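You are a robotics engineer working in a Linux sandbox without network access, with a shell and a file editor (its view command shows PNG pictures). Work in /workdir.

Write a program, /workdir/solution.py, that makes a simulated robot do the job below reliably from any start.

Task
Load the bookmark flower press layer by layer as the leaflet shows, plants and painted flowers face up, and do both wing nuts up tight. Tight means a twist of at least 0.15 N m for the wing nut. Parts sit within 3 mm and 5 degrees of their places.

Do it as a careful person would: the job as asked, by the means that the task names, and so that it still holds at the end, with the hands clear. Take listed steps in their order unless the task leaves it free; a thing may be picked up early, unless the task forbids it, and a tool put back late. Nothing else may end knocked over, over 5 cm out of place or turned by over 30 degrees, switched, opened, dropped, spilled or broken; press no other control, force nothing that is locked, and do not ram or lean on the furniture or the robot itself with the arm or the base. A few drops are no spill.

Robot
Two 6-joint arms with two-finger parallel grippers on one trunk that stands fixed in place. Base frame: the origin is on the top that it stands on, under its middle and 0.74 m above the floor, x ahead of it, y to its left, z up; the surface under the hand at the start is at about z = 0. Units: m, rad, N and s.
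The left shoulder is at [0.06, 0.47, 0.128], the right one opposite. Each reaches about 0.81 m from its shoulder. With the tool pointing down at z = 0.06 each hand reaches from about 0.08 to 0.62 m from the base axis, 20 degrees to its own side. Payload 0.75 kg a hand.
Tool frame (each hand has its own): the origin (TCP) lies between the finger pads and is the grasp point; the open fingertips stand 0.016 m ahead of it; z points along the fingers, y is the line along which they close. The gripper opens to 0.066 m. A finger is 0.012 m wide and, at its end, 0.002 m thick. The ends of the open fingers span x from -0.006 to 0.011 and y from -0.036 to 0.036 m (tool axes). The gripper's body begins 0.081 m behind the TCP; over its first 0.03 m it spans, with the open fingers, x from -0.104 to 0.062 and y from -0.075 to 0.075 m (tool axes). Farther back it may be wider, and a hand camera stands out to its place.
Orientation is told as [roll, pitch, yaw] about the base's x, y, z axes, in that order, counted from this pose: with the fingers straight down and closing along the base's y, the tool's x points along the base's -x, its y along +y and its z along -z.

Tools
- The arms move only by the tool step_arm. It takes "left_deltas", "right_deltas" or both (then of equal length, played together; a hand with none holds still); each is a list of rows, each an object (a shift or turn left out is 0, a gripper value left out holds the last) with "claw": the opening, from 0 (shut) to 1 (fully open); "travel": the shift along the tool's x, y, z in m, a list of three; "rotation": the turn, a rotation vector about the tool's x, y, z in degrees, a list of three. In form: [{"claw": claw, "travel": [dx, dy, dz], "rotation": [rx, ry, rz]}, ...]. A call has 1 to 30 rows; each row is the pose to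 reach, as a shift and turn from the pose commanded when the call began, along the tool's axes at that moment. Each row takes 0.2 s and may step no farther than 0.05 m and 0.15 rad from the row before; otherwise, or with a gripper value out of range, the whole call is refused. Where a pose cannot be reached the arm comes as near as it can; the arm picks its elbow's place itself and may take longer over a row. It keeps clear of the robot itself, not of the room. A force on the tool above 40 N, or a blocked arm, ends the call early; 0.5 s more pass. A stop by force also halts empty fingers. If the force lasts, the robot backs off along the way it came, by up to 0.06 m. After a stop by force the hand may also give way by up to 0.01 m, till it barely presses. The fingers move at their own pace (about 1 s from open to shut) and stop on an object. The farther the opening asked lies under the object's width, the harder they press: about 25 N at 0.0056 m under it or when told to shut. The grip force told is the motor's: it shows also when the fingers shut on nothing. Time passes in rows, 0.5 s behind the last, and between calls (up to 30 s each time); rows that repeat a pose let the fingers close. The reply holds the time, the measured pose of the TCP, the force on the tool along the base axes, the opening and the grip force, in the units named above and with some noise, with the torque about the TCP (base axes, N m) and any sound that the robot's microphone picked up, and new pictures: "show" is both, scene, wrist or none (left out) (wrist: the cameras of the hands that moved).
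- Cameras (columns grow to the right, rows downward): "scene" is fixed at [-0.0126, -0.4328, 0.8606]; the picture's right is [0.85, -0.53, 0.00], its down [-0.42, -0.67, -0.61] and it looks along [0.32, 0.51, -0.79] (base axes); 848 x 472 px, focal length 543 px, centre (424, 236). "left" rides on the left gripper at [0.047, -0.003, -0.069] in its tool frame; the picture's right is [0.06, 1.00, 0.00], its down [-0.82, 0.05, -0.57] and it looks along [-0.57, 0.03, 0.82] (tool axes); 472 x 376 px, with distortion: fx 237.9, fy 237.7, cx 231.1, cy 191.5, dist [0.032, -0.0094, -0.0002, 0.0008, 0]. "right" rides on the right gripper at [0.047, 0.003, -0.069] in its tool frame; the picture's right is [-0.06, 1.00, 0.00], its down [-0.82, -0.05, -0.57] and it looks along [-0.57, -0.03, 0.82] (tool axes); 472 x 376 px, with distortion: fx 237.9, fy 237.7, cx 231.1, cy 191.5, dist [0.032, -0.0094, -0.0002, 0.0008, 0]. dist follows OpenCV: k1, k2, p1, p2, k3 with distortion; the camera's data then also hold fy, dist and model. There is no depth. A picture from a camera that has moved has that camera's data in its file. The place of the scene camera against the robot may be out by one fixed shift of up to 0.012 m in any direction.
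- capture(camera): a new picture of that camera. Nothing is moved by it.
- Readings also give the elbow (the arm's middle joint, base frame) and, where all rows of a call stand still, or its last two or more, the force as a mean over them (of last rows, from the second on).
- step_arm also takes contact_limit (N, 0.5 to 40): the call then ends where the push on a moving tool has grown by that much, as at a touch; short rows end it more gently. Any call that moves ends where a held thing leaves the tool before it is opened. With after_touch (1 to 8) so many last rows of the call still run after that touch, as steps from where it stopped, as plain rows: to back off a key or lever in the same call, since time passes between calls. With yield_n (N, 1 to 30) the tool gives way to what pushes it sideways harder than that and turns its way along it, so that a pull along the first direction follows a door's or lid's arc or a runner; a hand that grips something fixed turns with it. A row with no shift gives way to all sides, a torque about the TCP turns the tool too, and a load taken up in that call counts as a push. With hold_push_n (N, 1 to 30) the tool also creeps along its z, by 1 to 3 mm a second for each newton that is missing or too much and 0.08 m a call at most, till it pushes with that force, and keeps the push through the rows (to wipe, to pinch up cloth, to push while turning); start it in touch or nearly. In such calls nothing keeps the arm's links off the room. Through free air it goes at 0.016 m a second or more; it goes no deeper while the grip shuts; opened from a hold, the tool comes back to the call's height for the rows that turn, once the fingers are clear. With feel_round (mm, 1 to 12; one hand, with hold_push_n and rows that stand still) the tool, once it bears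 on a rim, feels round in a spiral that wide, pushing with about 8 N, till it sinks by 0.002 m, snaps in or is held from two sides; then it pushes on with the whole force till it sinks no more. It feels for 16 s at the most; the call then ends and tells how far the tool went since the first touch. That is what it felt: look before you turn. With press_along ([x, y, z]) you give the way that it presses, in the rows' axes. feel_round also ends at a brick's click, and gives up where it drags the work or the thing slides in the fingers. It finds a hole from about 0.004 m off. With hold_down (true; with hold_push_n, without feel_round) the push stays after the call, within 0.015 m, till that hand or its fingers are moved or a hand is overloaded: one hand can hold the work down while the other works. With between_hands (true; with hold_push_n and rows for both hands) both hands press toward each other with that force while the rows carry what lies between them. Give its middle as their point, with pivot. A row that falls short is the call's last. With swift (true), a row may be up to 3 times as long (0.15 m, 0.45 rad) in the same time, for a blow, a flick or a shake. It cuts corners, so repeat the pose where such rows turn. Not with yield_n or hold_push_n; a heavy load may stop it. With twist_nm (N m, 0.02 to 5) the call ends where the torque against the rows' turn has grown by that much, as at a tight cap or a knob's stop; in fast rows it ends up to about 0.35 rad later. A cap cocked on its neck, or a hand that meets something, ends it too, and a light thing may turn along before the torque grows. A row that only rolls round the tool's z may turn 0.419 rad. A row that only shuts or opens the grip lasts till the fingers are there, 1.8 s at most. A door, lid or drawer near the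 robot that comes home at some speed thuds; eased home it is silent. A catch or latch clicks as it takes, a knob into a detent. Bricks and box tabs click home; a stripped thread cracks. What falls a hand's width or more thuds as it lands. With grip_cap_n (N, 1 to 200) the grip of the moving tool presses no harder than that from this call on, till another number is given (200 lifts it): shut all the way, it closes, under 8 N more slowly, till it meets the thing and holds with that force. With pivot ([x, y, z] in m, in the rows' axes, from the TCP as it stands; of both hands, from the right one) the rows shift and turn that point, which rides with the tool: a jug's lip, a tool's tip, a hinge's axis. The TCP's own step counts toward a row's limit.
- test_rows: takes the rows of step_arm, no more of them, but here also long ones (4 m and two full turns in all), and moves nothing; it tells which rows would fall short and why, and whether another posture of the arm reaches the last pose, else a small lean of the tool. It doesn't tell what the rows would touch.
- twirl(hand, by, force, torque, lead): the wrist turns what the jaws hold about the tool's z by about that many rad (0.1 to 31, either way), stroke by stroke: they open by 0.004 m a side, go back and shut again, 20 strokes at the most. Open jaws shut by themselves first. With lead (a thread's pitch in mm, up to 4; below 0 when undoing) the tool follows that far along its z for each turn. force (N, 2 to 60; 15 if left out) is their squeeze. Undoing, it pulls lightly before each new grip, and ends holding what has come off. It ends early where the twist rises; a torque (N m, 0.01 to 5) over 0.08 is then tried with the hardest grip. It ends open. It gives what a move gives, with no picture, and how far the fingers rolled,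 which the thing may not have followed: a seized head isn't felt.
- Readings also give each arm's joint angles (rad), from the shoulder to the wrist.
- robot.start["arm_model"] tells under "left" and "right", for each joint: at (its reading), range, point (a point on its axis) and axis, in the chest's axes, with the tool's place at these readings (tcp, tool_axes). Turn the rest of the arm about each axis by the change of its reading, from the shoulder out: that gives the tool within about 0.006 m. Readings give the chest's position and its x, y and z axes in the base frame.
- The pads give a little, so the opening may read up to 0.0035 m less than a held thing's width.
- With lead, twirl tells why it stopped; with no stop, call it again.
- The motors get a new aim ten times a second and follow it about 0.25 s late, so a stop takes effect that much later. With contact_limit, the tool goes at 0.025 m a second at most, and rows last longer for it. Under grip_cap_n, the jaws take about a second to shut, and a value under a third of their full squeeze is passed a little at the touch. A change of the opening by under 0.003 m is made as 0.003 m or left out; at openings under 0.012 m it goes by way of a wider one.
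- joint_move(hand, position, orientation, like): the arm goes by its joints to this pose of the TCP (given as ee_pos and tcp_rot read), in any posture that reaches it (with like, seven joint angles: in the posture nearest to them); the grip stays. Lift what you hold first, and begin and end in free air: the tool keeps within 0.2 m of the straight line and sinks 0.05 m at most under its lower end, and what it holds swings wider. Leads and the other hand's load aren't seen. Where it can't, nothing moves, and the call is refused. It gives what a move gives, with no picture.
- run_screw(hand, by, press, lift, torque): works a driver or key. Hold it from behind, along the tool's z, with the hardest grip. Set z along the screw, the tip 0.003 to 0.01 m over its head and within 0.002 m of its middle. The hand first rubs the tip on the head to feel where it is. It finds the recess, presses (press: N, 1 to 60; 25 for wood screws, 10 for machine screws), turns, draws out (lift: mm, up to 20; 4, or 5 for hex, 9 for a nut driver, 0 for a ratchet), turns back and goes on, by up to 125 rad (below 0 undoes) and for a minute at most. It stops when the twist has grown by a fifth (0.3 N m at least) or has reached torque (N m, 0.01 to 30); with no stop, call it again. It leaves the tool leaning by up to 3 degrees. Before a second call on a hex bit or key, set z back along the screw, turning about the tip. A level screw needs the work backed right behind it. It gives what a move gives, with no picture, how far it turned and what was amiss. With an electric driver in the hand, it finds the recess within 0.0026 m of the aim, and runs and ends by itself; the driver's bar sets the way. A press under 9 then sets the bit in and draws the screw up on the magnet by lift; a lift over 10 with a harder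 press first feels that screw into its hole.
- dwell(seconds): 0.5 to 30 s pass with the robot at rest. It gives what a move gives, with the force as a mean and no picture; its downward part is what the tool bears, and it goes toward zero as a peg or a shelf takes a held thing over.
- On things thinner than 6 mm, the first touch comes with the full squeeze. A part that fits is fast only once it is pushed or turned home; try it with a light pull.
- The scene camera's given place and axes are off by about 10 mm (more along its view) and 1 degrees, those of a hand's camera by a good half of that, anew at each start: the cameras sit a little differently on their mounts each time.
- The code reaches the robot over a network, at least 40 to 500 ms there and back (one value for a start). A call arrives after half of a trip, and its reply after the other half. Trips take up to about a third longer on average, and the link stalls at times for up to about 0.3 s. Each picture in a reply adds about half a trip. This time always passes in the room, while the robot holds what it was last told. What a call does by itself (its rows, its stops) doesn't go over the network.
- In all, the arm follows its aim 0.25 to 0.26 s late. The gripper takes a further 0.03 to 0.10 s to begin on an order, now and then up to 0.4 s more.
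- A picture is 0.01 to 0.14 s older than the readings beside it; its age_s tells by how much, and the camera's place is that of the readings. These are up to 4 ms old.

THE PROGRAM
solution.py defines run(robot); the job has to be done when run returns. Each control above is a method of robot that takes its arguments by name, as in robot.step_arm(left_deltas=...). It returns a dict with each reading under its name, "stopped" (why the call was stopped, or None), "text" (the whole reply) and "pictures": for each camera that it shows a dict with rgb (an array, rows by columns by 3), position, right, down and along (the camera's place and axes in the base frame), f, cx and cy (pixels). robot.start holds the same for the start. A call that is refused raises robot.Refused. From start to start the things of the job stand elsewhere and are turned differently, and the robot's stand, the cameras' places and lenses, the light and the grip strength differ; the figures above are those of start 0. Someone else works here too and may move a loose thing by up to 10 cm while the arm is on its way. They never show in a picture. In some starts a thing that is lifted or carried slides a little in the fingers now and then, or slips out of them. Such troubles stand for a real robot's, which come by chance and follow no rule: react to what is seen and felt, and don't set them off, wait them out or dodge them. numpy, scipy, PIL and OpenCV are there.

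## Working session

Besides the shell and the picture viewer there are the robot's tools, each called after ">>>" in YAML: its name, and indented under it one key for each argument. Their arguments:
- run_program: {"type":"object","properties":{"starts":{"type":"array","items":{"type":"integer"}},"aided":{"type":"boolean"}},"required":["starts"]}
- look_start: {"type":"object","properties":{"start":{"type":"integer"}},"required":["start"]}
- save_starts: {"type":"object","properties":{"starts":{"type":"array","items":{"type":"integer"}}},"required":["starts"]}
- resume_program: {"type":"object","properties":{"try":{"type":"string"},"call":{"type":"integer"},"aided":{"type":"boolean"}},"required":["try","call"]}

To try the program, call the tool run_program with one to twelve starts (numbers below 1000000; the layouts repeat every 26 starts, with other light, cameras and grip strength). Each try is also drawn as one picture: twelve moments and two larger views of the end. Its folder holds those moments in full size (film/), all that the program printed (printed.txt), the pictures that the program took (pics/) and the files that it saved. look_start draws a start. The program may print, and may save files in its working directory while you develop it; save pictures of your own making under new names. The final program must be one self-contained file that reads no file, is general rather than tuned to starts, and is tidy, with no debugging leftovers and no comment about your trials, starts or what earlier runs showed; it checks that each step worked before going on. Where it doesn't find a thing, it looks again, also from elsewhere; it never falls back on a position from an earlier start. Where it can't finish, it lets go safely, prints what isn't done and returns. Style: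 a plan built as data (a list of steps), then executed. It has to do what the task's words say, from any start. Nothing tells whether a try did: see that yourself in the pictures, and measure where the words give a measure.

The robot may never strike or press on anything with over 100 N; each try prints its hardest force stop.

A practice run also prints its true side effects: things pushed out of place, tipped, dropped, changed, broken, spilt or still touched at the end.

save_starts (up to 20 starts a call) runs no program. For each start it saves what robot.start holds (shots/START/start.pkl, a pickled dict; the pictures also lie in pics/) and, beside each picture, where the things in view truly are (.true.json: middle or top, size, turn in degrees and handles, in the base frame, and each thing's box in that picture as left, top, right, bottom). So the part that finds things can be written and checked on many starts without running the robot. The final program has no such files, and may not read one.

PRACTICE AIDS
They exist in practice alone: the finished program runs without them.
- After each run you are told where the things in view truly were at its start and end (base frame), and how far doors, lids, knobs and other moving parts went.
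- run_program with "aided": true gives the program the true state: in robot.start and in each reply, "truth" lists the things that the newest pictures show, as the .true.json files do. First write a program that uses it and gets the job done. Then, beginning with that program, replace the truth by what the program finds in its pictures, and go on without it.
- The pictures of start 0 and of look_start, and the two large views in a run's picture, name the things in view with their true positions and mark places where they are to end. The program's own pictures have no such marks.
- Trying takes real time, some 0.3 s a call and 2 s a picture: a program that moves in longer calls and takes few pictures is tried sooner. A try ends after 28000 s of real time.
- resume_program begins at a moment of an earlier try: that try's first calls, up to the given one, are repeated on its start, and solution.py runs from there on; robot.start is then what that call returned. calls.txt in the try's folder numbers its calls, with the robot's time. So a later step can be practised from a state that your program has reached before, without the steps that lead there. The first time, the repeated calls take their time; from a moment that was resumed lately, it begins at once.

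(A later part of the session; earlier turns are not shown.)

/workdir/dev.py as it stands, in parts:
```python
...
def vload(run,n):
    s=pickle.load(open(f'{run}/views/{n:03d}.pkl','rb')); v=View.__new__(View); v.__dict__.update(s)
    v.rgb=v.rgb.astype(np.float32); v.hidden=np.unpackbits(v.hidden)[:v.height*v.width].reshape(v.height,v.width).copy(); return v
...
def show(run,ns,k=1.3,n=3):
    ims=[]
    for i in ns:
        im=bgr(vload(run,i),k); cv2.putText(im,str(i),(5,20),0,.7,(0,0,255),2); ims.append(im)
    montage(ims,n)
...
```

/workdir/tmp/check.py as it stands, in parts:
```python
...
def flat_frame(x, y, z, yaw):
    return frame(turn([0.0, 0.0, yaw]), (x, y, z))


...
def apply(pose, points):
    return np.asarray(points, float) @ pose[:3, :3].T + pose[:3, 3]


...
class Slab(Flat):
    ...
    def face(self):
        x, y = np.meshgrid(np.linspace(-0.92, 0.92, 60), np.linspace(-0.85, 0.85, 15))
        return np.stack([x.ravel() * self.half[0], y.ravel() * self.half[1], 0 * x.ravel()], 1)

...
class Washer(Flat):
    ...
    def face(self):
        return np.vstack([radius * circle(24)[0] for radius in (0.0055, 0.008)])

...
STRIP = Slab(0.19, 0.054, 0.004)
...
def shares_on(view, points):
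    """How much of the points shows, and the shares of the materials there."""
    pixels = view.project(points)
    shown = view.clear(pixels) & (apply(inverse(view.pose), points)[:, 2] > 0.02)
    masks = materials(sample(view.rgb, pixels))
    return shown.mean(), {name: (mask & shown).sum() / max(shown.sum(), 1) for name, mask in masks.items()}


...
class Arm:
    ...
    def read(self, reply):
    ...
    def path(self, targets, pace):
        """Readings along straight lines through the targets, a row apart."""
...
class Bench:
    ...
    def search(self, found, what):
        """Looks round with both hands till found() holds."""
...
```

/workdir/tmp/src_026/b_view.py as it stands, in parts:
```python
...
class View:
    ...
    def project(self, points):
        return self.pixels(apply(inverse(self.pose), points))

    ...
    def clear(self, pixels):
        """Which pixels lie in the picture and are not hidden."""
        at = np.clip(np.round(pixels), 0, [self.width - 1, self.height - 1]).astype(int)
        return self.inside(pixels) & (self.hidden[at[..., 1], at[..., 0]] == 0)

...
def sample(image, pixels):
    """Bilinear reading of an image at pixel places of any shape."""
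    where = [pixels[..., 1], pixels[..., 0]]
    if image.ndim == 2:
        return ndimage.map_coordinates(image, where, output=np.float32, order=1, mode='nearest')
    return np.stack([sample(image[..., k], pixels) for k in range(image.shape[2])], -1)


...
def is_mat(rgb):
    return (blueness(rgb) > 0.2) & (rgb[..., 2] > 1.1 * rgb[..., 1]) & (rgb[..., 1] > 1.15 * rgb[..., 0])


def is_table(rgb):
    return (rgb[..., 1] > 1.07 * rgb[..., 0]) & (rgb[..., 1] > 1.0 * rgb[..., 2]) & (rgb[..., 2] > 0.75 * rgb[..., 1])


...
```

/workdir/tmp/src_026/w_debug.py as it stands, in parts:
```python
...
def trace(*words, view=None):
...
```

```bash
cd /workdir; grep -n "STEP\|TROUBLE\|in place\|press \|entry\|grasp \|lower\|noted" runs/029_start130/trace.txt | cut -c1-200 | sed -n '1,95p'
```

```text
2:c5 t6 noted [('card', [-100.0, 255.0, 21.0]), ('washer', [-115.0, 25.0, 19.0]), ('fern sheet', [-5.0, 255.0, 21.0])]
4:c6 t11 noted [('blotter', [-100.0, -255.0, 21.0]), ('pansy sheet', [-5.0, -255.0, 21.0]), ('card', [90.0, -255.0, 21.0]), ('washer', [-115.0, -25.0, 19.0]), ('washer', [-115.0, 25.0, 19.0])]
5:c6 t11 === STEP ('lay', 'card', 0)
7:c8 t21 noted [('washer', [-115.0, -25.0, 19.0]), ('washer', [-115.0, 25.0, 19.0])]
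9:c9 t28 noted [('fern sheet', [-5.0, 255.0, 21.0])]
11:c11 t37 noted [('top board', [95.0, -0.0, 20.0]), ('card', [90.0, -255.0, 21.0])]
13:c12 t40 grasp card right [  89.9 -255.    21. ] 89.99914072156052 held [-59.   0.   7.] cost 1.00
21:c18 t52 press [-15.4   0.9] 0.92 [-15.3  -0.2] 89.93 0.69 ['0.50', '0.69', '0.69']
29:c27 t0 entry [ 0.  -0.1 -5.4 -0.2 -0.1 -8.8] pitch 0.00 [ -7.6 -10.7  -1.4]
30:c28 t65 lower [-0.3  0.5 20.1 -6.7  7.4  1.5] [12.6 19.9 -1.9]
31:c29 t66 lower [-0.4  0.2 10.4 -1.  -0.8  1.7] [10.2 15.3 -0.5]
32:c30 t68 lower [-1.  -0.8 -0.7 -4.9  1.3 -0.1] [-3.5 -4.7  4.1]
34:c32 t72 in place? [-0.9 -0.4  0.  -1.1 -0.4  0. ] 0.72 ('card', np.False_)
35:c32 t72 press [-16.2  -0.6] 0.62 [-15.4  -0.3] 89.86 0.81 ['0.81', '0.81', '0.81']
37:c32 t72 === STEP ('lay', 'pansy sheet', 0)
39:c33 t75 noted [('pansy sheet', [-5.0, -255.0, 21.0]), ('top board', [95.0, -0.0, 20.0])]
41:c34 t79 grasp pansy sheet right [  -5. -255.   21.] 90.00942852555931 held [-59.   0.   7.] cost 1.00
48:c40 t90 TROUBLE the right arm stopped: stopped in row 7 (right hand): the held thing left the tool; the commanded pose is now the measured one 
50:c47 t104 press [-16.3  -0.9] 0.68 [-15.2  -0.2] 89.75 0.84 ['0.60', '0.84', '0.84']
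51:c47 t104 noted []
52:c47 t104 in place? [-0.155 -0.403  0.    -0.535 -0.401  0.   ] 0.57 (None, np.False_)
54:c48 t115 noted [('washer', [-115.0, -25.0, 19.0]), ('pansy sheet', [-25.0, -200.0, 28.0]), ('washer', [-115.0, 25.0, 19.0])]
56:c50 t127 noted [('pansy sheet', [-24.0, -212.0, 21.0]), ('blotter', [-100.0, -255.0, 21.0]), ('top board', [95.0, -1.0, 20.0]), ('top board', [83.0, -38.0, 34.0]), ('washer', [-115.0, 24.0, 19.0]),
58:c51 t132 noted [('pansy sheet', [-24.0, -212.0, 21.0]), ('top board', [95.0, 0.0, 20.0]), ('blotter', [-100.0, -255.0, 21.0]), ('washer', [-115.0, -26.0, 19.0])]
60:c52 t138 grasp pansy sheet right [ -24.3 -211.8   21. ] 89.86237985572845 held [-59.   0.   7.] cost 1.00
68:c56 t148 press [-15.9  -0.7] 0.74 [-15.5  -0.2] 89.82 0.71 ['0.71', '0.71', '0.71']
76:c68 t0 entry [ 0.3  0.  -3.7  0.5  0.  -5.4] pitch 0.00 [-1.1 -3.2  2.6]
77:c69 t163 lower [ 0.4  0.  19.  -1.2  2.6 -0.8] [11.1 17.8 -1. ]
78:c70 t165 lower [ 1.3  0.9 11.2  1.7 -2.5 -0.7] [0.8 0.5 5.4]
79:c71 t166 lower [ 0.4  0.4 -0.2  1.7 -2.4 -0.4] [2.7 1.6 4.9]
81:c73 t170 in place? [0.167 0.894 0.001 0.157 0.894 0.   ] 0.89 ('pansy sheet', np.True_)
82:c73 t170 press [-15.3   0.8] 0.91 [-15.3  -0.3] 89.88 0.85 ['0.83', '0.83', '0.85']
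84:c73 t170 === STEP ('lay', 'blotter', 0)
86:c74 t174 noted [('blotter', [-100.0, -255.0, 21.0])]
88:c75 t177 grasp blotter right [-100. -255.   21.] 89.9924754674653 held [-59.  -0.   7.] cost 1.00
96:c81 t188 press [-14.9   0.8] 0.77 [-15.4  -0. ] 89.79 0.77 ['0.77', '0.77', '0.77']
104:c103 t0 entry [-1.  -0.3 -5.2 -1.2 -0.3 -6.7] pitch 0.00 [ -6.3 -10.7  -1.6]
105:c104 t214 lower [-0.4  0.7 16.9  0.5  2.4  1.1] [11.  14.9  0.5]
106:c105 t216 lower [-0.3  0.6  8.6  4.5  1.2  1.3] [0.8 1.2 4.1]
107:c106 t217 lower [-0.5  0.2 -1.2  1.5  2.3 -3.5] [-2.7 -6.2  2.3]
109:c108 t221 in place? [-0.722  0.415  0.001 -0.611  0.414  0.   ] 0.57 ('blotter', np.False_)
110:c108 t221 press [-16.    0.6] 0.58 [-15.3  -0.2] 89.86 0.78 ['0.78', '0.78', '0.78']
112:c108 t221 === STEP ('lay', 'card', 0)
114:c109 t223 noted [('washer', [-115.0, -25.0, 19.0]), ('washer', [-115.0, 25.0, 19.0])]
116:c111 t232 noted [('washer', [-115.0, -25.0, 19.0]), ('washer', [-115.0, 25.0, 19.0])]
118:c112 t238 noted [('fern sheet', [-5.0, 255.0, 21.0]), ('washer', [-115.0, 25.0, 19.0])]
120:c114 t243 noted [('washer', [-114.0, -18.0, 10.0])]
122:c115 t249 noted [('washer', [-115.0, 25.0, 19.0]), ('washer', [-115.0, -25.0, 19.0])]
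124:c117 t259 noted [('washer', [-115.0, 25.0, 19.0]), ('washer', [-115.0, -25.0, 19.0])]
126:c118 t264 noted [('washer', [-115.0, 25.0, 19.0])]
128:c120 t271 noted [('top board', [95.0, 0.0, 20.0]), ('washer', [-115.0, -25.0, 19.0])]
130:c121 t276 noted []
132:c123 t286 noted [('card', [-100.0, 255.0, 21.0]), ('blotter', [90.0, 255.0, 21.0]), ('fern sheet', [-5.0, 255.0, 21.0])]
134:c124 t290 noted [('card', [-100.0, 255.0, 21.0]), ('fern sheet', [-5.0, 255.0, 21.0])]
136:c125 t292 grasp card left [-100.   255.1   21. ] -89.96774079196574 held [-59.  -0.   7.] cost 1.00
144:c130 t303 press [-15.8   0.8] 0.71 [-15.5   0.4] 89.97 0.86 ['0.86', '0.85', '0.82']
152:c137 t0 entry [-0.9 -0.5 -5.4 -0.4 -0.5 -7.9] pitch 0.00 [-6.7  7.7 -0.4]
153:c138 t312 lower [-0.1 -1.4 11.6 -2.  -0.7  4.9] [  7.6 -10.7  -0.2]
154:c139 t314 lower [-0.  -0.6 -0.8  0.2 -1.   5.7] [ 1.3 -1.2  4.6]
156:c141 t317 in place? [-0.055 -0.661  0.     0.517 -0.661  0.001] 0.71 (None, np.False_)
157:c141 t317 TROUBLE the card does not lie in its place 
159:c145 t328 press [-15.4  -0.9] 0.25 [-15.2  -0.3] 89.93 0.69 ['0.69', '0.69', '0.68']
161:c146 t334 press [-14.3  -0. ] 0.49 [-15.4  -0.3] 89.90 0.77 ['0.57', '0.76', '0.77']
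162:c146 t334 noted [('washer', [-115.0, 25.0, 19.0]), ('washer', [-115.0, -25.0, 19.0])]
163:c146 t334 in place? [-0.472 -0.301  0.     0.673 -0.299  0.001] 0.79 ('card', np.False_)
164:c146 t334 press [-15.3  -0.6] 0.81 [-15.4  -0.3] 89.89 0.78 ['0.77', '0.77', '0.78']
166:c146 t334 === STEP ('lay', 'fern sheet', 0)
168:c147 t343 noted [('washer', [-115.0, -25.0, 19.0]), ('washer', [-115.0, 26.0, 19.0])]
170:c149 t352 noted [('washer', [-115.0, -25.0, 19.0]), ('washer', [-115.0, 25.0, 19.0])]
172:c150 t358 noted [('washer', [-115.0, -25.0, 19.0])]
174:c152 t363 noted [('fern sheet', [-5.0, 255.0, 21.0])]
176:c153 t369 noted [('blotter', [90.0, 255.0, 21.0]), ('fern sheet', [-5.0, 255.0, 21.0])]
178:c154 t372 grasp fern sheet left [ -5.  255.2  21. ] -89.98566900038986 held [-59.   0.   7.] cost 1.00
186:c158 t381 press [-15.   -0.5] 0.65 [-15.6  -0.2] 90.03 0.76 ['0.76', '0.76', '0.76']
194:c166 t0 entry [-0.2 -0.5 -4.2 -0.2 -0.5 -7. ] pitch 0.00 [-3.5  4.3  1.1]
195:c167 t392 lower [ 0.1 -0.9  8.1  2.1  5.3 -1. ] [  9.1 -12.3  -1.1]
196:c168 t393 lower [-0.1 -0.3 -0.4  0.2  5.  -0.3] [ 1.8 -0.8  4.1]
198:c170 t397 in place? [ 0.339 -0.71   0.001  0.262 -0.71   0.001] 0.78 ('fern sheet', np.True_)
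199:c170 t397 press [-15.2  -1. ] 0.77 [-15.3  -0.4] 90.00 0.67 ['0.67', '0.67', '0.63']
201:c170 t397 === STEP ('lay', 'blotter', 0)
203:c171 t401 noted [('blotter', [90.0, 255.0, 21.0])]
205:c172 t404 grasp blotter left [ 89.9 255.1  21. ] -89.98985670943206 held [-59.  -0.   7.] cost 1.00
213:c178 t415 press [-14.7  -0.9] 0.80 [-15.5  -0.3] 90.06 0.69 ['0.68', '0.69', '0.69']
221:c185 t0 entry [-0.5  0.8 -3.6 -0.3  0.8 -6.9] pitch -0.00 [-5.   6.7  1.4]
222:c186 t425 lower [1.  0.3 7.3 2.8 4.2 2.4] [  9.5 -12.9  -1. ]
223:c187 t426 lower [ 0.4 -0.4 -1.4  1.9  4.   0. ] [ 0.6 -0.4  4.2]
225:c189 t430 in place? [ 0.125 -0.725  0.001 -0.6   -0.724  0.001] 0.61 ('blotter', np.False_)
226:c189 t430 press [-15.7  -1.1] 0.60 [-15.3  -0.4] 89.97 0.79 ['0.79', '0.77', '0.77']
228:c189 t430 === STEP ('lay', 'top board', 0)
230:c190 t432 noted [('washer', [-115.0, -25.0, 19.0]), ('washer', [-115.0, 25.0, 19.0])]
232:c192 t442 noted [('washer', [-115.0, -25.0, 19.0]), ('washer', [-115.0, 25.0, 19.0])]
234:c193 t447 noted [('washer', [-115.0, -26.0, 19.0])]
236:c195 t452 noted []
238:c196 t458 noted [('washer', [-115.0, 25.0, 19.0]), ('washer', [-112.0, -31.0, 10.0])]
240:c198 t467 noted [('washer', [-115.0, 25.0, 19.0]), ('washer', [-115.0, -25.0, 19.0])]
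```

View /workdir/runs/029_start130/film.png

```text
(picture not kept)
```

```bash
cd /workdir && sed -n '241,300p' runs/029_start130/trace.txt | grep -v "settle\|held" | cut -c1-170; cat src/f_find.py | sed -n 1,250p
```

```text
c199 t473 v81 look right n 1435 surprise [-0.155 -0.119 -0.026  0.648  0.828  0.772] odd 0 tool [-169.6  -99.5  198.7]
c199 t473 noted [('top board', [95.0, 0.0, 20.0]), ('washer', [-115.0, -25.0, 19.0])]
c201 t481 v82 look left n 1437 surprise [ 0.2  0.  -0.1 -0.5  0.6 -2. ] odd 2 tool [ 94.7  60.  106. ]
c201 t481 noted [('top board', [95.0, -0.0, 20.0])]
c202 t484 v83 look left n 973 surprise [-0.2  0.   0.4  1.1 -1.   0.4] odd 3 tool [94.4 59.3 47.8]
c205 t489 gripped 0.0573 off [-0.2 -0.1 -0.6  1.8  1.8  4.6]
c206 t491 v84 look left n 527 surprise [-0.2 -0.1 -0.2  0.7  0.5  1.2] odd 4 tool [93.9 60.5 43.4]
c207 t493 v85 look left n 549 surprise [-0.   0.1 -0.3 -2.7 -1.2 -1.4] odd 3 tool [-75.8  58.1 109.5]
c207 t493 press [-15.5  -1. ] 0.74 [-15.6  -0.4] 90.01 0.79 ['0.79', '0.79', '0.79']
c209 t497 v86 look left n 1219 surprise [ 0.031  0.244 -0.268 -0.158 -0.786  0.4  ] odd 2 tool [-16.2  58.3  93.9]
c213 t0 v87 look left n 1228 surprise [ 0.1 -0.3  0.1  0.3  0.9  0.7] odd 4 tool [-15.2  57.8  92.1]
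c216 t0 v88 look left n 1415 surprise [ 0.1  0.1  0.1  0.2 -1.3  0.2] odd 2 tool [-15.9  58.4  79.6]
c216 t0 entry [ -0.7   0.4  -6.    0.1   0.5 -10.9] pitch 0.00 [-8.9 11.1 -2.5]
c217 t506 lower [-0.  -0.3  6.4  1.7 -0.7 -2.3] [  9.9 -14.1  -2.8]
c218 t507 lower [ 0.2 -0.7  1.3 -3.1 -4.  -1.8] [ 0.4 -1.1  3.5]
c220 t510 v89 look left n 2379 surprise [ 0.036 -0.007 -0.047  0.005  0.127 -0.016] odd 0 tool [-16.3  57.6 108.6]
c220 t510 in place? [-0.062 -0.754  0.001 -0.412 -0.754  0.001] 0.94 (None, np.False_)
c220 t510 TROUBLE the top board does not lie in its place 
c224 t521 v90 look left n 2450 surprise [-0.  -0.3 -0.1 -1.1  1.  -0.9] odd 1 tool [-16.  -45.  138.3]
c224 t521 press [-13.5  -2.1] 0.14 [-15.   -3.1] 88.90 0.21 ['0.18', '0.21']
c225 t527 v91 look left n 2328 surprise [-0.26   0.129  0.092 -0.116 -0.277  0.111] odd 1 tool [-14.5  45.  148.6]
c225 t527 press [-11.6   0.2] 0.17 [-14.3  -0.5] 90.73 0.47 ['0.33', '0.47']
c225 t527 noted [('washer', [-115.0, 25.0, 19.0]), ('washer', [-115.0, -25.0, 19.0])]
c226 t534 v92 look left n 2990 surprise [-0.1  0.1  0.2 -0.1  0.   1.4] odd 1 tool [-39.1 129.1 170.8]
c226 t534 noted [('washer', [-115.0, -25.0, 19.0]), ('washer', [-115.0, 25.0, 19.0])]
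c228 t546 v93 look right n 2595 surprise [-0.128 -0.143 -0.088 -0.036 -0.678  0.473] odd 0 tool [ -41.2 -129.9  167.9]
c228 t546 noted [('washer', [-115.0, -25.0, 19.0]), ('washer', [-115.0, 25.0, 19.0]), ('top board', [-16.0, -1.0, 58.0])]
c229 t555 v94 look right n 1604 surprise [-0.2  0.5 -0.1  0.1 -1.  -0.6] odd 1 tool [-129.2 -270.3  222.6]
c229 t555 noted [('washer', [-115.0, -26.0, 19.0])]
c231 t563 v95 look left n 1720 surprise [-0.2 -0.3  0.2  1.2 -0.7 -0.9] odd 1 tool [-132.2  270.9  219.3]
c231 t563 noted []
c232 t571 v96 look left n 1663 surprise [ 0.4 -0.2 -0.2  0.7  0.3  1.3] odd 1 tool [-189.9  119.1  197.7]
c232 t571 noted [('washer', [-115.0, -25.0, 19.0]), ('washer', [-115.0, 25.0, 19.0])]
c234 t582 v97 look right n 1671 surprise [ 0.1 -0.5  0.5 -0.9 -0.7 -0.4] odd 2 tool [-191.8 -120.2  197.1]
c234 t582 noted [('washer', [-115.0, -25.0, 19.0]), ('washer', [-115.0, 25.0, 19.0])]
c235 t591 v98 look right n 1671 surprise [-0.103  0.354 -0.015  0.65  -0.162 -0.158] odd 1 tool [-169.5  -99.7  198.2]
c235 t591 noted [('washer', [-115.0, -25.0, 19.0]), ('top board', [-7.0, -1.0, 47.0]), ('top board', [7.0, -2.0, 31.0])]
c237 t599 v99 look left n 1720 surprise [-0.2 -0.3  0.1 -0.2  0.9 -1.4] odd 1 tool [-171.5   99.1  199.5]
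c237 t599 noted [('washer', [-115.0, 25.0, 19.0])]
c238 t607 v100 look left n 2443 surprise [ 0.08   0.536 -0.02   0.401 -0.242 -0.094] odd 1 tool [ -9.7 332.2 197.5]
c238 t607 noted []
c240 t618 v101 look right n 2173 surprise [ 0.7  0.2 -0.1 -0.   2.6  0.7] odd 3 tool [  -9.4 -329.   197.5]
c240 t618 noted [('top board', [-16.0, -20.0, 58.0]), ('top board', [-16.0, -36.0, 57.0])]
c242 t630 v102 look left n 2381 surprise [-0.  -0.1  0.1  1.3  1.   0.6] odd 1 tool [ 49.4 120.1 195.5]
c242 t630 noted []
c243 t637 v103 look left n 1509 surprise [ 0.2  0.3  0.1 -2.3 -0.4  0.6] odd 2 tool [-168.7  299.1  203.6]
c243 t637 noted [('washer', [-115.0, 26.0, 19.0])]
c245 t648 v104 look right n 1353 surprise [-0.1 -0.2 -0.2  0.6 -1.1 -0.8] odd 1 tool [-170.1 -298.6  198.2]
c245 t648 noted [('washer', [-115.0, -25.0, 19.0])]
c246 t657 v105 look right n 2019 surprise [-0.277  0.208 -0.103 -0.523  0.183 -0.339] odd 0 tool [ -19.5 -240.3  218.1]
c246 t657 noted [('washer', [-115.0, -25.0, 19.0]), ('top board', [-15.0, -21.0, 53.0])]


# ---------------------------------------------------------------- finding parts

SHAPES = {'card': STRIP, 'pansy sheet': STRIP, 'blotter': STRIP, 'fern sheet': STRIP,
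          'top board': BOARD, 'base': BASE, 'washer': WASHER, 'wing nut': NUT}
RAIL_TOP, BOARD_TOP = 0.017, 0.058
ON_MAT = np.array([0.01, 0.01, 1e-5, 1e-4, 1e-4, 0.1])


class Part:
    """A thing that was seen: what it is, its pose over the mat, the share of its outline that fits, and the picture."""

    def __init__(self, kind, pose, share, view, guesses=()):
        self.kind, self.shape, self.pose, self.share = kind, SHAPES[kind], pose, share
        self.view, self.guesses = view, list(guesses)

    @property
    def middle(self):
        return apply(self.pose, np.mean(self.shape.box, 0))


def distinct(parts):
    """The parts, without those that are only a poorer fit of another."""
    parts = sorted(parts, key=lambda part: -part.share)
    return [part for rank, part in enumerate(parts)
            if all(np.linalg.norm(part.middle - better.middle) > 0.015 for better in parts[:rank])]


def materials(rgb):
    """Masks of what the colours may be made of."""
    shape = rgb.shape[:-1]
    hsv = cv2.cvtColor(np.asarray(rgb, np.float32).reshape(-1, 1, 3) / 255, cv2.COLOR_RGB2HSV).reshape(*shape, 3)
    hue, colour, light = hsv[..., 0], hsv[..., 1], hsv[..., 2]
    glaring = light > 0.88

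    def hues(low, high):
        return (hue - low) % 360 < high - low

    return {'ground': is_mat(rgb) | (is_table(rgb) & (colour > 0.1) & (colour < 0.4)),
            'wood': (hues(20, np.where(glaring, 56, 42)) & (colour > np.where(glaring, 0.2, 0.28))
                     & (colour < 0.7) & (light > 0.25)),
            'pink': hues(295, 370) & (colour > np.where(glaring, 0.04, 0.12)) & (colour < 0.42) & (light > 0.35),
            'white': (colour < 0.21) & (light > 0.42),
            'grey': (colour < 0.22) & (light > 0.25),
            'steel': (colour < 0.22) & (light > 0.25) & ~is_table(rgb),
            'green': hues(75, 150) & (colour > 0.28),
            'violet': hues(250, 345) & (colour > 0.42) & (light > 0.3),
            'brass': hues(39, 68) & (colour > 0.62) & (light > 0.14),
            'paint': (hues(-15, 14) | hues(45, 65)) & (colour > 0.6) & (light > 0.4)}


class TopView:
    """A picture laid out flat at one height, as seen from above."""

    def __init__(self, view, z, step, reach):
        height = view.pose[2, 3] - z
        self.middle = view.pose[:2, 3] + 0.8 * height * view.pose[:2, 2]
        self.step, self.size = step, 2 * int(min(reach, 2.2 * height) / step)
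        self.spots = self.place(np.stack(np.meshgrid(*[np.arange(self.size)] * 2), -1))
        points = np.concatenate([self.spots, np.full((self.size, self.size, 1), z)], -1)
        pixels = view.project(points).astype(np.float32)
        self.rgb = cv2.remap(view.rgb, pixels[..., 0], pixels[..., 1], cv2.INTER_LINEAR)
        self.clear = view.clear(pixels) & (apply(inverse(view.pose), points)[..., 2] > 0.02)
        self.clear &= np.linalg.norm(self.spots - view.pose[:2, 3], axis=-1) < 2.6 * height

    def place(self, cells):
        return self.middle + (np.asarray(cells) - self.size / 2) * self.step

    def oblongs(self, evidence, half):
        """Places and yaws of oblongs of this size; evidence is above zero on them and below it on the ground."""
        image = np.dstack([evidence, np.maximum(evidence, 0)]).astype(np.float32) * self.clear[..., None]
        inner = tuple(int(n) | 1 for n in 2 * half / self.step)
        outer = tuple(n + 2 * int(0.008 / self.step) for n in inner)
        best, yaws = np.zeros(evidence.shape, np.float32), np.zeros(evidence.shape)
        for yaw in range(0, 180, 5):
            matrix = cv2.getRotationMatrix2D((self.size / 2, self.size / 2), yaw, 1)
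            turned = cv2.warpAffine(image, matrix, evidence.shape)
            inside = cv2.boxFilter(turned, -1, inner, normalize=False, borderType=cv2.BORDER_CONSTANT)
            around = cv2.boxFilter(turned[..., 1], -1, outer, normalize=False, borderType=cv2.BORDER_CONSTANT)
            score = (inside[..., 0] - 1.5 * (around - inside[..., 1])) / np.prod(inner)
            score = cv2.warpAffine(score, matrix, evidence.shape, flags=cv2.WARP_INVERSE_MAP | cv2.INTER_LINEAR)
            yaws[score > best] = np.radians(yaw)
            best = np.maximum(best, score)
        found = []
        while best.max() > 0.25 and len(found) < 5:
            at = np.unravel_index(best.argmax(), best.shape)
            found.append((*self.spots[at], yaws[at]))
            local = (self.spots - self.spots[at]) @ turn([0, 0, yaws[at]])[:2, :2]
            best[(np.abs(local) < half * [1.7, 1.5]).all(-1)] = 0
        return found


def shares_on(view, points):
    """How much of the points shows, and the shares of the materials there."""
    pixels = view.project(points)
    shown = view.clear(pixels) & (apply(inverse(view.pose), points)[:, 2] > 0.02)
    masks = materials(sample(view.rgb, pixels))
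    return shown.mean(), {name: (mask & shown).sum() / max(shown.sum(), 1) for name, mask in masks.items()}


def is_grained(view, pose):
    """Whether a slab's face is streaked along its length, as wood is and card is not."""
    x, y = np.meshgrid(np.linspace(-0.06, 0.06, 32), np.linspace(-0.021, 0.021, 15), indexing='ij')
    pixels = view.project(apply(pose, np.stack([x, y, 0 * x], -1))).reshape(8, 4, 15, 2)
    whole = view.clear(pixels).all((1, 2))
    if whole.sum() < 3:
        return False
    profiles = np.log(sample(view.rgb, pixels[whole]).sum(-1).mean(1) + 1).T
    smooth = np.vander(y[0], 3) @ np.polyfit(y[0], profiles, 2)
    return np.median((profiles - smooth).std(0)) > 0.035


def slab_kind(view, pose):
    """What a slab is, told by its face; None where too little of it shows."""
    shown, share = shares_on(view, apply(pose, STRIP.face()))
    if shown < 0.5:
        return None
    if share['white'] > 0.35 and max(share['green'], share['violet']) > 0.04:
        return 'fern sheet' if share['green'] > share['violet'] else 'pansy sheet'
    if share['pink'] > (0.05 if share['white'] > 0.9 else 0.75):
        return 'blotter'
    if share['wood'] > 0.5 and share['paint'] > 0.05:
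        return 'top board'
    return 'card' if share['wood'] > 0.8 else None


def has_bolts(view, pose, stack_top):
    """Whether a slab at this pose has the bolts standing on it."""
    press = flat_frame(*pose[:2, 3], BASE_TOP, yaw_of(pose))
    looks = [shares_on(view, apply(press, shaft)) for shaft in Bolts(stack_top).shafts()]
    return any(shown > 0.5 and share['grey'] > 0.6 for shown, share in looks)


def fit_lying(views, shape, guess):
    """The pose of a flat part that lies still, laid level where it is so, and the share of its outline that fits."""
    pose, share, cover = fit_outline(views, shape, guess, np.array([0.01, 0.01, 0.008, 0.08, 0.08, 0.1]))
    levels = np.array([BOARD_TOP, RAIL_TOP, MAT_TOP, 0.0]) + shape.height
    level = levels[np.abs(levels - pose[2, 3]).argmin()]
    if abs(level - pose[2, 3]) < 0.002 + 3 * np.sqrt(cover[2, 2]):
        eye = views[0].pose[:3, 3]
        middle = eye + (pose[:3, 3] - eye) * (level - eye[2]) / (pose[2, 3] - eye[2])
        flat, flat_share, _ = fit_outline(views, shape, flat_frame(*middle, yaw_of(pose)),
                                          np.array([0.005, 0.005, 1e-5, 1e-4, 1e-4, 0.05]), (5, 3, 2, 1.5))
        if flat_share > share - 0.08:
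            return flat, flat_share
    return pose, share


def fit_leaning(views, shape, guess):
    """Like fit_lying, but the part may also lean steeply against something."""
    pose, share = fit_lying(views, shape, guess)
    if share > 0.88:
        return pose, share
    if shape is WASHER:
        spread, reaches = np.array([0.01, 0.01, 0.008, 0.4, 0.4, 0.4]), (10, 6, 3, 2, 1.5)
        starts = [frame(turn(0.7 * way), guess[:3, 3]) for way in circle(8)[0]]
    else:
        spread, reaches = np.array([0.02, 0.02, 0.02, 0.3, 0.15, 0.15]), (24, 16, 10, 6, 3, 2, 1.5)
        starts = [guess @ frame(turn([roll, pitch, 0])) for roll in (0, 0.5, -0.5) for pitch in (0, 0.2, -0.2)]
    fits = [fit_outline(views, shape, start, spread, reaches, guess)[:2] for start in starts]
    leaning = max(fits, key=lambda fit: fit[1])
    return leaning if leaning[1] > share + 0.12 and leaning[0][2, 2] > 0.1 else (pose, share)


def fit_held(view, shape, held):
    """How a part sits in the fingers, searched from how it sat before, and the share of its outline that fits."""
    pinch = frame(None, (0.003, 0, 0.011))
    if shape is WASHER:
        spread, pitches, enough = np.array([0.001, 0.001, 0.001, 0.03, 0.2, 0.02]), (0, -0.3, 0.3, -0.6, 0.6), 0.9
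    else:
        spread, pitches, enough = np.array([0.004, 0.001, 0.005, 0.03, 0.06, 0.02]), (0, 0.12, -0.12, 0.26, -0.26), 0.7
    fits = []
    for slide in ((0, 0, 0), (0, 0, 0.003), (-0.006, 0, 0.002), (0.006, 0, 0.002)):
        for pitch in pitches:
            guess = view.tool @ pinch @ frame(turn([0, pitch, 0]), slide) @ inverse(pinch) @ held
            pose, share, _ = fit_outline([view], shape, guess, spread * (1 + any(slide)), (8, 4, 2, 1.5), view.tool)
            fits.append((inverse(view.tool) @ pose, share))
            if share > enough:
                break
        best = max(fits, key=lambda fit: fit[1] - 0.15 * angle_between(fit[0][:3, 2], held[:3, 2]))
        if best[1] > 0.7:
            break
    return best


def slab_guesses(view, z):
    above = TopView(view, z, 0.002, 0.42)
    masks = materials(above.rgb)
    faces = (masks['wood'] | masks['paint'], masks['pink'], masks['white'] | masks['green'] | masks['violet'])
    return [flat_frame(x, y, z, yaw) for face in faces
            for x, y, yaw in above.oblongs(1.0 * face - (masks['ground'] & ~face), STRIP.half + 0.001)]


def find_slabs(view, floor, fit=fit_lying):
    """The boards and sheets that a picture shows lying at about this height."""
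    parts = []
    for guess in slab_guesses(view, floor + 0.008):
        kind = slab_kind(view, guess)
        if kind is None:
            continue
        pose, share = fit([view], SHAPES[kind], guess)
        if share > 0.6 and -0.002 < pose[2, 3] < 0.09 and slab_kind(view, pose) == kind:
            if kind != 'card' or not is_grained(view, pose):
                parts.append(Part(kind, pose, share, view))
    return distinct(parts)


def find_leaning_slabs(view, floor):
    return distinct(find_slabs(view, floor, fit_leaning) + find_slabs(view, floor + 0.02, fit_leaning))


def find_presses(view, kind, stack_top):
    """The poses at which a picture shows the press with this kind of layer on top."""
    for guess in slab_guesses(view, stack_top):
        if slab_kind(view, guess) == ('card' if kind == 'base' else kind):
            pose, share, _ = fit_outline([view], SHAPES[kind], guess, ON_MAT)
            if share > 0.5 and has_bolts(view, pose, stack_top):
                yield flat_frame(*pose[:2, 3], BASE_TOP, np.pi / 2 + wrap(yaw_of(pose) - np.pi / 2, np.pi))


def is_washer(view, pose):
    """Whether the picture shows steel where a washer at this pose would be, but not in its hole or round it."""
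    hole, face, around = (shares_on(view, apply(pose, radius * circle(32)[0]))[1]['steel']
                          for radius in (0.0012, 0.0068, 0.014))
    return hole < 0.7 and face > 0.8 and around < 0.4


def find_washers(view, floor, fit=fit_lying, least=0.55):
    above = TopView(view, floor + 0.004, 0.001, 0.25)
    grey = np.float32(materials(above.rgb)['steel'] & above.clear)
    radius = np.hypot(*np.meshgrid(*[np.arange(-16, 17)] * 2))
    face, around = (radius > 4) & (radius < 8.6), (radius > 12) & (radius < 16)
    score = cv2.filter2D(grey, -1, np.float32(face / face.sum() - around / around.sum()))
    parts = []
    for _ in range(6):
        at = np.unravel_index(score.argmax(), score.shape)
        if score[at] < least:
            break
        score[np.linalg.norm(above.spots - above.spots[at], axis=-1) < 0.015] = 0
        pose, share = fit([view], WASHER, flat_frame(*above.spots[at], floor + 0.004, 0))
        if share > 0.6 and -0.004 < pose[2, 3] < 0.07 and is_washer(view, pose):
            parts.append(Part('washer', pose, share, view))
    return parts


def find_leaning_washers(view, floor):
    return find_washers(view, floor, fit_leaning, 0.3)
```

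```bash
cd /workdir && grep -n "def colour_cast" -A22 src/*.py | cut -d- -f3- ; grep -n "class View" -A16 src/b_view.py; python - <<'E'
from dev import *
run='runs/029_start130'
show(run,[1,2,50,89,90,93],k=1.05,n=3)
for i,k,z in ((89,'top board',.058),(90,'top board',.058),(93,'top board',.058)):
    v=vload(run,i); pose=flat_frame(-.016,-.001,z,np.pi/2)
    shown,sh=shares_on(v,apply(pose,STRIP.face()))
    px=v.project(apply(pose,STRIP.face())); c=sample(v.rgb,px[v.clear(px)])
    hsv=cv2.cvtColor(np.float32(c).reshape(-1,1,3)/255,cv2.COLOR_RGB2HSV).reshape(-1,3)
    print(i,round(shown,2),{a:round(b,2) for a,b in sh.items()},np.percentile(hsv,[10,50,90],axis=0).T.round(2).tolist(),np.median(c,0))
E
```

```text
src/b_view.py:86:def colour_cast(picture):
    """By what factors a camera tints red, green and blue, told by the table's pale green."""
    red, green, blue = np.asarray(picture['rgb'], float)[..., :3].reshape(-1, 3).T
    table = (red > 0.6 * green) & (red < 0.92 * green) & (blue > 0.65 * green) & (blue < 1.03 * green)
    table &= (green > 70) & (green < 250)
    if table.sum() < 2000:
        return np.ones(3)
    ratios = np.median(np.c_[red, green, blue][table] / green[table, None], 0)
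    return np.clip(ratios / [0.8, 1.0, 0.88], 0.88, 1.12)


def line_points(view):
    """Points on the mat's thin pale lines, with the direction across the line at each."""
    image = view.rgb[..., 0] + 0.5 * view.rgb[..., 1]
    dx, dy, dxx, dxy, dyy = (ndimage.gaussian_filter(image, 1.2, order=order)
                             for order in ((0, 1), (1, 0), (0, 2), (1, 1), (2, 0)))
    bend = (dxx + dyy) / 2 - np.hypot((dxx - dyy) / 2, dxy)
    rows, cols = np.nonzero(bend < -1.3)
    at = rows, cols
    angle = 0.5 * np.arctan2(2 * dxy[at], dxx[at] - dyy[at]) + np.pi / 2
    across = np.stack([np.cos(angle), np.sin(angle)], 1)
    offset = -(dx[at] * across[:, 0] + dy[at] * across[:, 1]) / bend[at]
    points = np.stack([cols, rows], 1) + offset[:, None] * across
5:class View:
6-    """One picture with its lens; pose is the camera's frame (right, down, along) on the mat."""
7-
8-    def __init__(self, picture, tint=(1.0, 1.0, 1.0)):
9-        self.rgb = np.minimum(np.asarray(picture['rgb'])[..., :3] / tint, 255 / max(tint)).astype(np.float32)
10-        self.height, self.width = self.rgb.shape[:2]
11-        self.focal = np.array([picture['f'], picture.get('fy', picture['f'])], float)
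12-        self.centre = np.array([picture['cx'], picture['cy']], float) - 0.5
13-        self.dist = np.array(picture.get('dist', np.zeros(5)), float)
14-        axes = np.array([picture['right'], picture['down'], picture['along']], float).T
15-        self.told = frame(Rotation.from_matrix(axes).as_matrix(), picture['position'])
16-        self.pose = self.told
17-        self.hidden = np.zeros((self.height, self.width), np.uint8)
18-
19-    def copy(self):
20-        twin = copy.copy(self)
21-        twin.hidden = self.hidden.copy()
89 1.0 {'ground': np.float64(0.01), 'wood': np.float64(0.17), 'pink': np.float64(0.0), 'white': np.float64(0.26), 'grey': np.float64(0.3), 'steel': np.float64(0.3), 'green': np.float64(0.01), 'violet': np.float64(0.0), 'brass': np.float64(0.07), 'paint': np.float64(0.16)} [[23.05, 60.0, 61.24], [0.15, 0.28, 0.7], [0.99, 1.0, 1.0]] [253.5892 253.6548 185.8676]
90 1.0 {'ground': np.float64(0.01), 'wood': np.float64(0.16), 'pink': np.float64(0.0), 'white': np.float64(0.47), 'grey': np.float64(0.48), 'steel': np.float64(0.48), 'green': np.float64(0.0), 'violet': np.float64(0.0), 'brass': np.float64(0.0), 'paint': np.float64(0.05)} [[15.36, 60.0, 62.88], [0.05, 0.25, 0.58], [0.99, 1.0, 1.0]] [253.5685 253.6584 197.5604]
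93 1.0 {'ground': np.float64(0.0), 'wood': np.float64(0.79), 'pink': np.float64(0.0), 'white': np.float64(0.01), 'grey': np.float64(0.02), 'steel': np.float64(0.01), 'green': np.float64(0.01), 'violet': np.float64(0.0), 'brass': np.float64(0.06), 'paint': np.float64(0.15)} [[13.15, 30.66, 45.05], [0.4, 0.45, 0.67], [0.74, 0.79, 0.84]] [200.1665 155.7    108.5383]
```

View /workdir/tmp/a.png

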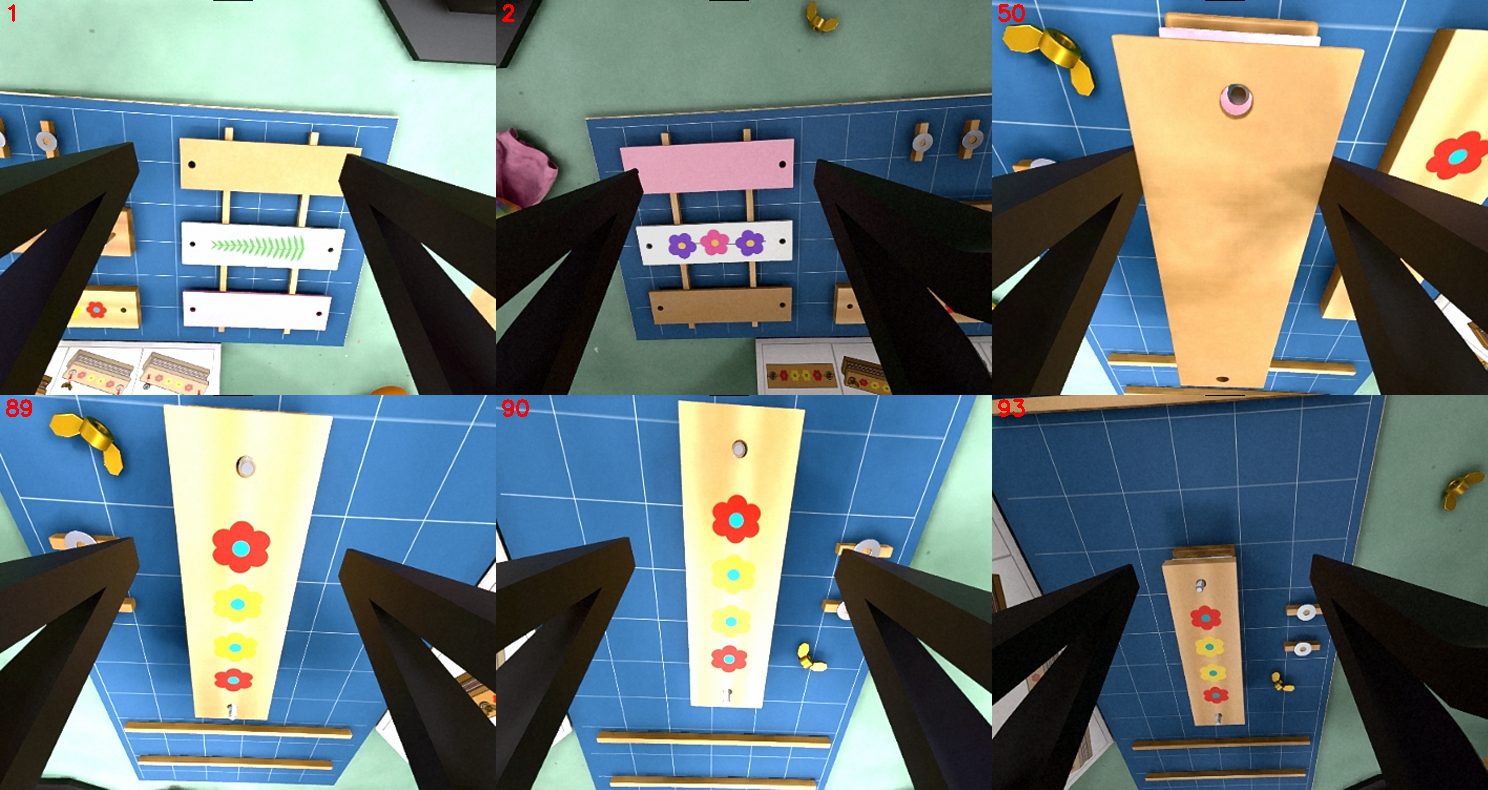

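```bash
cd /workdir && ls shots | wc -l; python - <<'E'
from dev import *
rows=[]
for run in sorted(glob.glob('runs/02[1479]_*')):
    if not os.path.exists(run+'/views/002.pkl'): continue
    out=[]
    for i in (1,2):
        v=vload(run,i); m=is_mat(v.rgb)&(v.hidden==0); t=is_table(v.rgb)
        out.append((np.median(v.rgb[m][:,2]), np.median(v.rgb[t][:,1])))
    rows.append((run[5:],out))
allv=sorted((round(o[0]),round(o[1]),r,k) for r,out in rows for k,o in enumerate(out))
print(len(allv)); print(allv[:6]); print(allv[-16:]); print(np.percentile([a[0] for a in allv],[10,25,50,75,90]))
run='runs/029_start130'
L=open(run+'/trace.txt').read().split('\n')
import re
for l in L:
    m=re.search(r' v(\d+) look left',l)
    if m and int(m.group(1))<100:
        v=vload(run,int(m.group(1))); print(m.group(1),int(np.median(v.rgb[is_mat(v.rgb)][:,2])),int(v.rgb.mean()),end='; ')
E
sed -n 60,85p src/b_view.py; cat src/d_edges.py | sed -n 1,94p
```

```text
26
96
[(85, 127, '024_start26', 1), (91, 127, '027_start123', 1), (95, 133, '021_start20', 1), (95, 140, '027_start109', 0), (96, 141, '029_start130', 1), (97, 130, '024_start34', 0)]
[(125, 178, '024_start35', 1), (125, 180, '027_start126', 1), (125, 183, '024_start32', 1), (127, 171, '024_start45', 1), (127, 181, '029_start152', 1), (127, 183, '027_start112', 1), (129, 173, '027_start125', 0), (129, 181, '021_start14', 1), (131, 191, '029_start131', 1), (132, 191, '027_start115', 0), (133, 180, '024_start44', 1), (133, 186, '024_start32', 0), (133, 196, '027_start117', 1), (137, 202, '029_start135', 1), (145, 203, '027_start115', 1), (177, 245, '029_start130', 0)]
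[ 99.   104.75 109.   119.25 128.  ]
1 177 146; 3 179 134; 4 203 154; 16 204 141; 17 192 141; 36 187 137; 37 186 154; 40 217 161; 41 200 161; 44 180 148; 45 175 141; 46 178 134; 47 198 141; 48 191 139; 49 171 121; 50 176 123; 51 182 124; 52 191 129; 53 177 127; 54 175 123; 55 194 136; 58 217 162; 59 194 139; 60 180 131; 61 195 141; 62 194 151; 63 180 139; 64 179 138; 65 184 138; 66 189 132; 67 205 146; 68 179 132; 69 189 142; 70 184 155; 71 178 143; 72 181 143; 73 175 137; 74 181 132; 75 208 138; 78 212 153; 79 222 155; 82 173 139; 83 177 134; 84 146 121; 85 195 152; 86 190 138; 87 198 141; 88 195 137; 89 192 130; 90 184 126; 91 180 120; 92 185 123; 95 199 145; 96 210 148; 99 203 154;     def hide(self, outline, margin=3):
        corners = np.round(np.clip(outline, -3000, 3000)).astype(np.int32)
        cv2.fillPoly(self.hidden, [corners], 1)
        cv2.polylines(self.hidden, [corners], True, 1, 2 * margin)


def sample(image, pixels):
    """Bilinear reading of an image at pixel places of any shape."""
    where = [pixels[..., 1], pixels[..., 0]]
    if image.ndim == 2:
        return ndimage.map_coordinates(image, where, output=np.float32, order=1, mode='nearest')
    return np.stack([sample(image[..., k], pixels) for k in range(image.shape[2])], -1)


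def blueness(rgb):
    return (rgb[..., 2] - rgb[..., 0]) / (rgb[..., 2] + rgb[..., 0] + 20.0)


def is_mat(rgb):
    return (blueness(rgb) > 0.2) & (rgb[..., 2] > 1.1 * rgb[..., 1]) & (rgb[..., 1] > 1.15 * rgb[..., 0])


def is_table(rgb):
    return (rgb[..., 1] > 1.07 * rgb[..., 0]) & (rgb[..., 1] > 1.0 * rgb[..., 2]) & (rgb[..., 2] > 0.75 * rgb[..., 1])




# ---------------------------------------------------------------- fitting outlines

def normals_in(view, pose, points, along, outward):
    """Pixels of outline points (pose: the thing in the camera's frame) and the outward normals there."""
    pixels = view.pixels(apply(pose, points))
    tangent = unit(view.pixels(apply(pose, points + 1e-4 * along)) - pixels)
    normals = tangent[:, ::-1] * [1, -1]
    side = ((view.pixels(apply(pose, points + 1e-4 * outward)) - pixels) * normals).sum(1)
    return pixels, normals * np.where(side < 0, -1, 1)[:, None]


def find_edges(image, pixels, normals, reach, inner=None, outer=None):
    """The sharpest edge along each normal, and its steepness.

    In a grey image only rises count. inner(colours) and outer(colours) weigh an edge by what lies next to it.
    """
    offsets = np.arange(-reach - 3.0, reach + 3.01, 0.5)
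    profile = sample(image, pixels[:, None] + offsets[None, :, None] * normals[:, None])
    rise = 2 * ndimage.gaussian_filter1d(profile, 1.2, axis=1, order=1)
    if image.ndim == 3:
        rise = np.linalg.norm(rise, axis=2) / np.sqrt(3)
    peaks = (rise[:, 5:-5] >= rise[:, 4:-6]) & (rise[:, 5:-5] >= rise[:, 6:-4])
    worth = peaks * rise[:, 5:-5] * (1 - 0.5 * (offsets[5:-5] / (reach + 1)) ** 2)
    if inner is not None:
        worth = worth * inner(profile[:, :-10])
    if outer is not None:
        worth = worth * outer(profile[:, 10:])
    rows, best = np.arange(len(worth)), worth.argmax(1) + 5
    before, peak, after = rise[rows, best - 1], rise[rows, best], rise[rows, best + 1]
    between = np.clip((after - before) / np.maximum(2 * (2 * peak - before - after), 1e-6), -0.5, 0.5)
    return pixels + (offsets[best] + 0.5 * between)[:, None] * normals, worth.max(1)


def finger_outline(gap, side):
    """The corners of one finger's outline as its camera sees it, in the tool's frame."""
    corners = np.array([[0.01395, 0.01558, -0.014], [0.0083, 0.001, 0.016], [0.0083, 0.0, 0.016],
                        [-0.0019, 0.0, 0.016], [-0.01593, 0.00393, -0.024]])
    corners[:, 1] = (corners[:, 1] + gap / 2) * side
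    return corners


def finger_edges(gap, side):
    corners = finger_outline(gap, side)
    points, along, outward = [], [], []
    for start, count, out in ((0, 14, (1, 0, 0)), (2, 10, (0, -side, 0)), (3, 16, (0, -side, 0))):
        run = corners[start + 1] - corners[start]
        points.append(corners[start] + np.outer(np.linspace(0.15, 0.85, count), run))
        along.append(np.tile(unit(run), (count, 1)))
        outward.append(np.tile(out, (count, 1)))
    return [np.vstack(part).astype(float) for part in (points, along, outward)]


def hide_fingers(view, mount, gap):
    for side in (-1, 1):
        corners = finger_outline(gap, side)
        top = corners[1] + np.outer(np.linspace(2.4, 0, 8), corners[0] - corners[1])
        bottom = corners[3] + np.outer(np.linspace(0, 2.4, 8), corners[4] - corners[3])
        pixels = view.pixels(apply(inverse(mount), np.vstack([top, corners[2], bottom])))
        view.hide(np.vstack([pixels, [view.centre + [side * 900, 900]]]))


def fit_mount(shots, told):
    """The camera's true frame in the tool's, from (view, finger gap) pairs; its covariance; the share that fits."""
    spread = np.array([0.008, 0.008, 0.012, 0.012, 0.012, 0.012])
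    models = [(view, finger_edges(gap, side)) for view, gap in shots for side in (-1, 1)]

    def fitted(mount, found, width):
        def errors(pose):
            return np.concatenate([((view.pixels(apply(inverse(pose), model[0])) - spots) * normals).sum(1)[good]
                                   for (view, model), (spots, normals, good) in zip(models, found)])
        mount, cover = robust_fit(errors, mount, nudged, POSE_STEPS, width, lambda p: difference(p, told) / spread)
        return mount, cover, errors(mount)

    found = []
    shifts = np.stack(np.meshgrid(np.arange(-70, 71, 2), np.arange(-70, 71, 2)), -1).reshape(-1, 1, 2)
    for view, model in models:
        pixels, normals = normals_in(view, inverse(told), *model)
        light = np.clip(cv2.GaussianBlur(view.rgb.max(2), (0, 0), 1.0), 45, 85)
        score = (sample(light, pixels + shifts + 3 * normals) - sample(light, pixels + shifts - 3 * normals)).sum(1)
        found.append((pixels + shifts[score.argmax()], normals, np.ones(len(pixels), bool)))
    mount, cover, error = fitted(told, found, [50, 20, 8, 4])
    for reach in (6, 4, 2, 2):
        found = []
        for view, model in models:
            pixels, normals = normals_in(view, inverse(mount), *model)
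            light = view.rgb.max(2)
            spots, rise = find_edges(np.minimum(light, 95) if reach > 2 else light, pixels, normals, reach)
            found.append((spots, normals, (rise > 6) & view.inside(spots)))
        mount, cover, error = fitted(mount, found, [reach / 4] * 2)
    return mount, cover, float((np.abs(error) < 0.8).sum()) / (40 * len(models))
```

>>> save_starts:
  starts: [1000,1001,1002,1003,1004,1005,1006,1007,1008,1009,1010,1011,1012,1013,1014,1015,1016,1017,1018,1019]

```text
shots/1000: start.pkl, pics/000_scene.true.json, pics/000_right.true.json, pics/000_left.true.json
shots/1001: start.pkl, pics/000_scene.true.json, pics/000_right.true.json, pics/000_left.true.json
shots/1002: start.pkl, pics/000_scene.true.json, pics/000_right.true.json, pics/000_left.true.json
shots/1003: start.pkl, pics/000_scene.true.json, pics/000_right.true.json, pics/000_left.true.json
shots/1004: start.pkl, pics/000_scene.true.json, pics/000_right.true.json, pics/000_left.true.json
shots/1005: start.pkl, pics/000_scene.true.json, pics/000_right.true.json, pics/000_left.true.json
shots/1006: start.pkl, pics/000_scene.true.json, pics/000_right.true.json, pics/000_left.true.json
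shots/1007: start.pkl, pics/000_scene.true.json, pics/000_right.true.json, pics/000_left.true.json
shots/1008: start.pkl, pics/000_scene.true.json, pics/000_right.true.json, pics/000_left.true.json
shots/1009: start.pkl, pics/000_scene.true.json, pics/000_right.true.json, pics/000_left.true.json
shots/1010: start.pkl, pics/000_scene.true.json, pics/000_right.true.json, pics/000_left.true.json
shots/1011: start.pkl, pics/000_scene.true.json, pics/000_right.true.json, pics/000_left.true.json
shots/1012: start.pkl, pics/000_scene.true.json, pics/000_right.true.json, pics/000_left.true.json
shots/1013: start.pkl, pics/000_scene.true.json, pics/000_right.true.json, pics/000_left.true.json
shots/1014: start.pkl, pics/000_scene.true.json, pics/000_right.true.json, pics/000_left.true.json
shots/1015: start.pkl, pics/000_scene.true.json, pics/000_right.true.json, pics/000_left.true.json
shots/1016: start.pkl, pics/000_scene.true.json, pics/000_right.true.json, pics/000_left.true.json
shots/1017: start.pkl, pics/000_scene.true.json, pics/000_right.true.json, pics/000_left.true.json
shots/1018: start.pkl, pics/000_scene.true.json, pics/000_right.true.json, pics/000_left.true.json
shots/1019: start.pkl, pics/000_scene.true.json, pics/000_right.true.json, pics/000_left.true.json
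```

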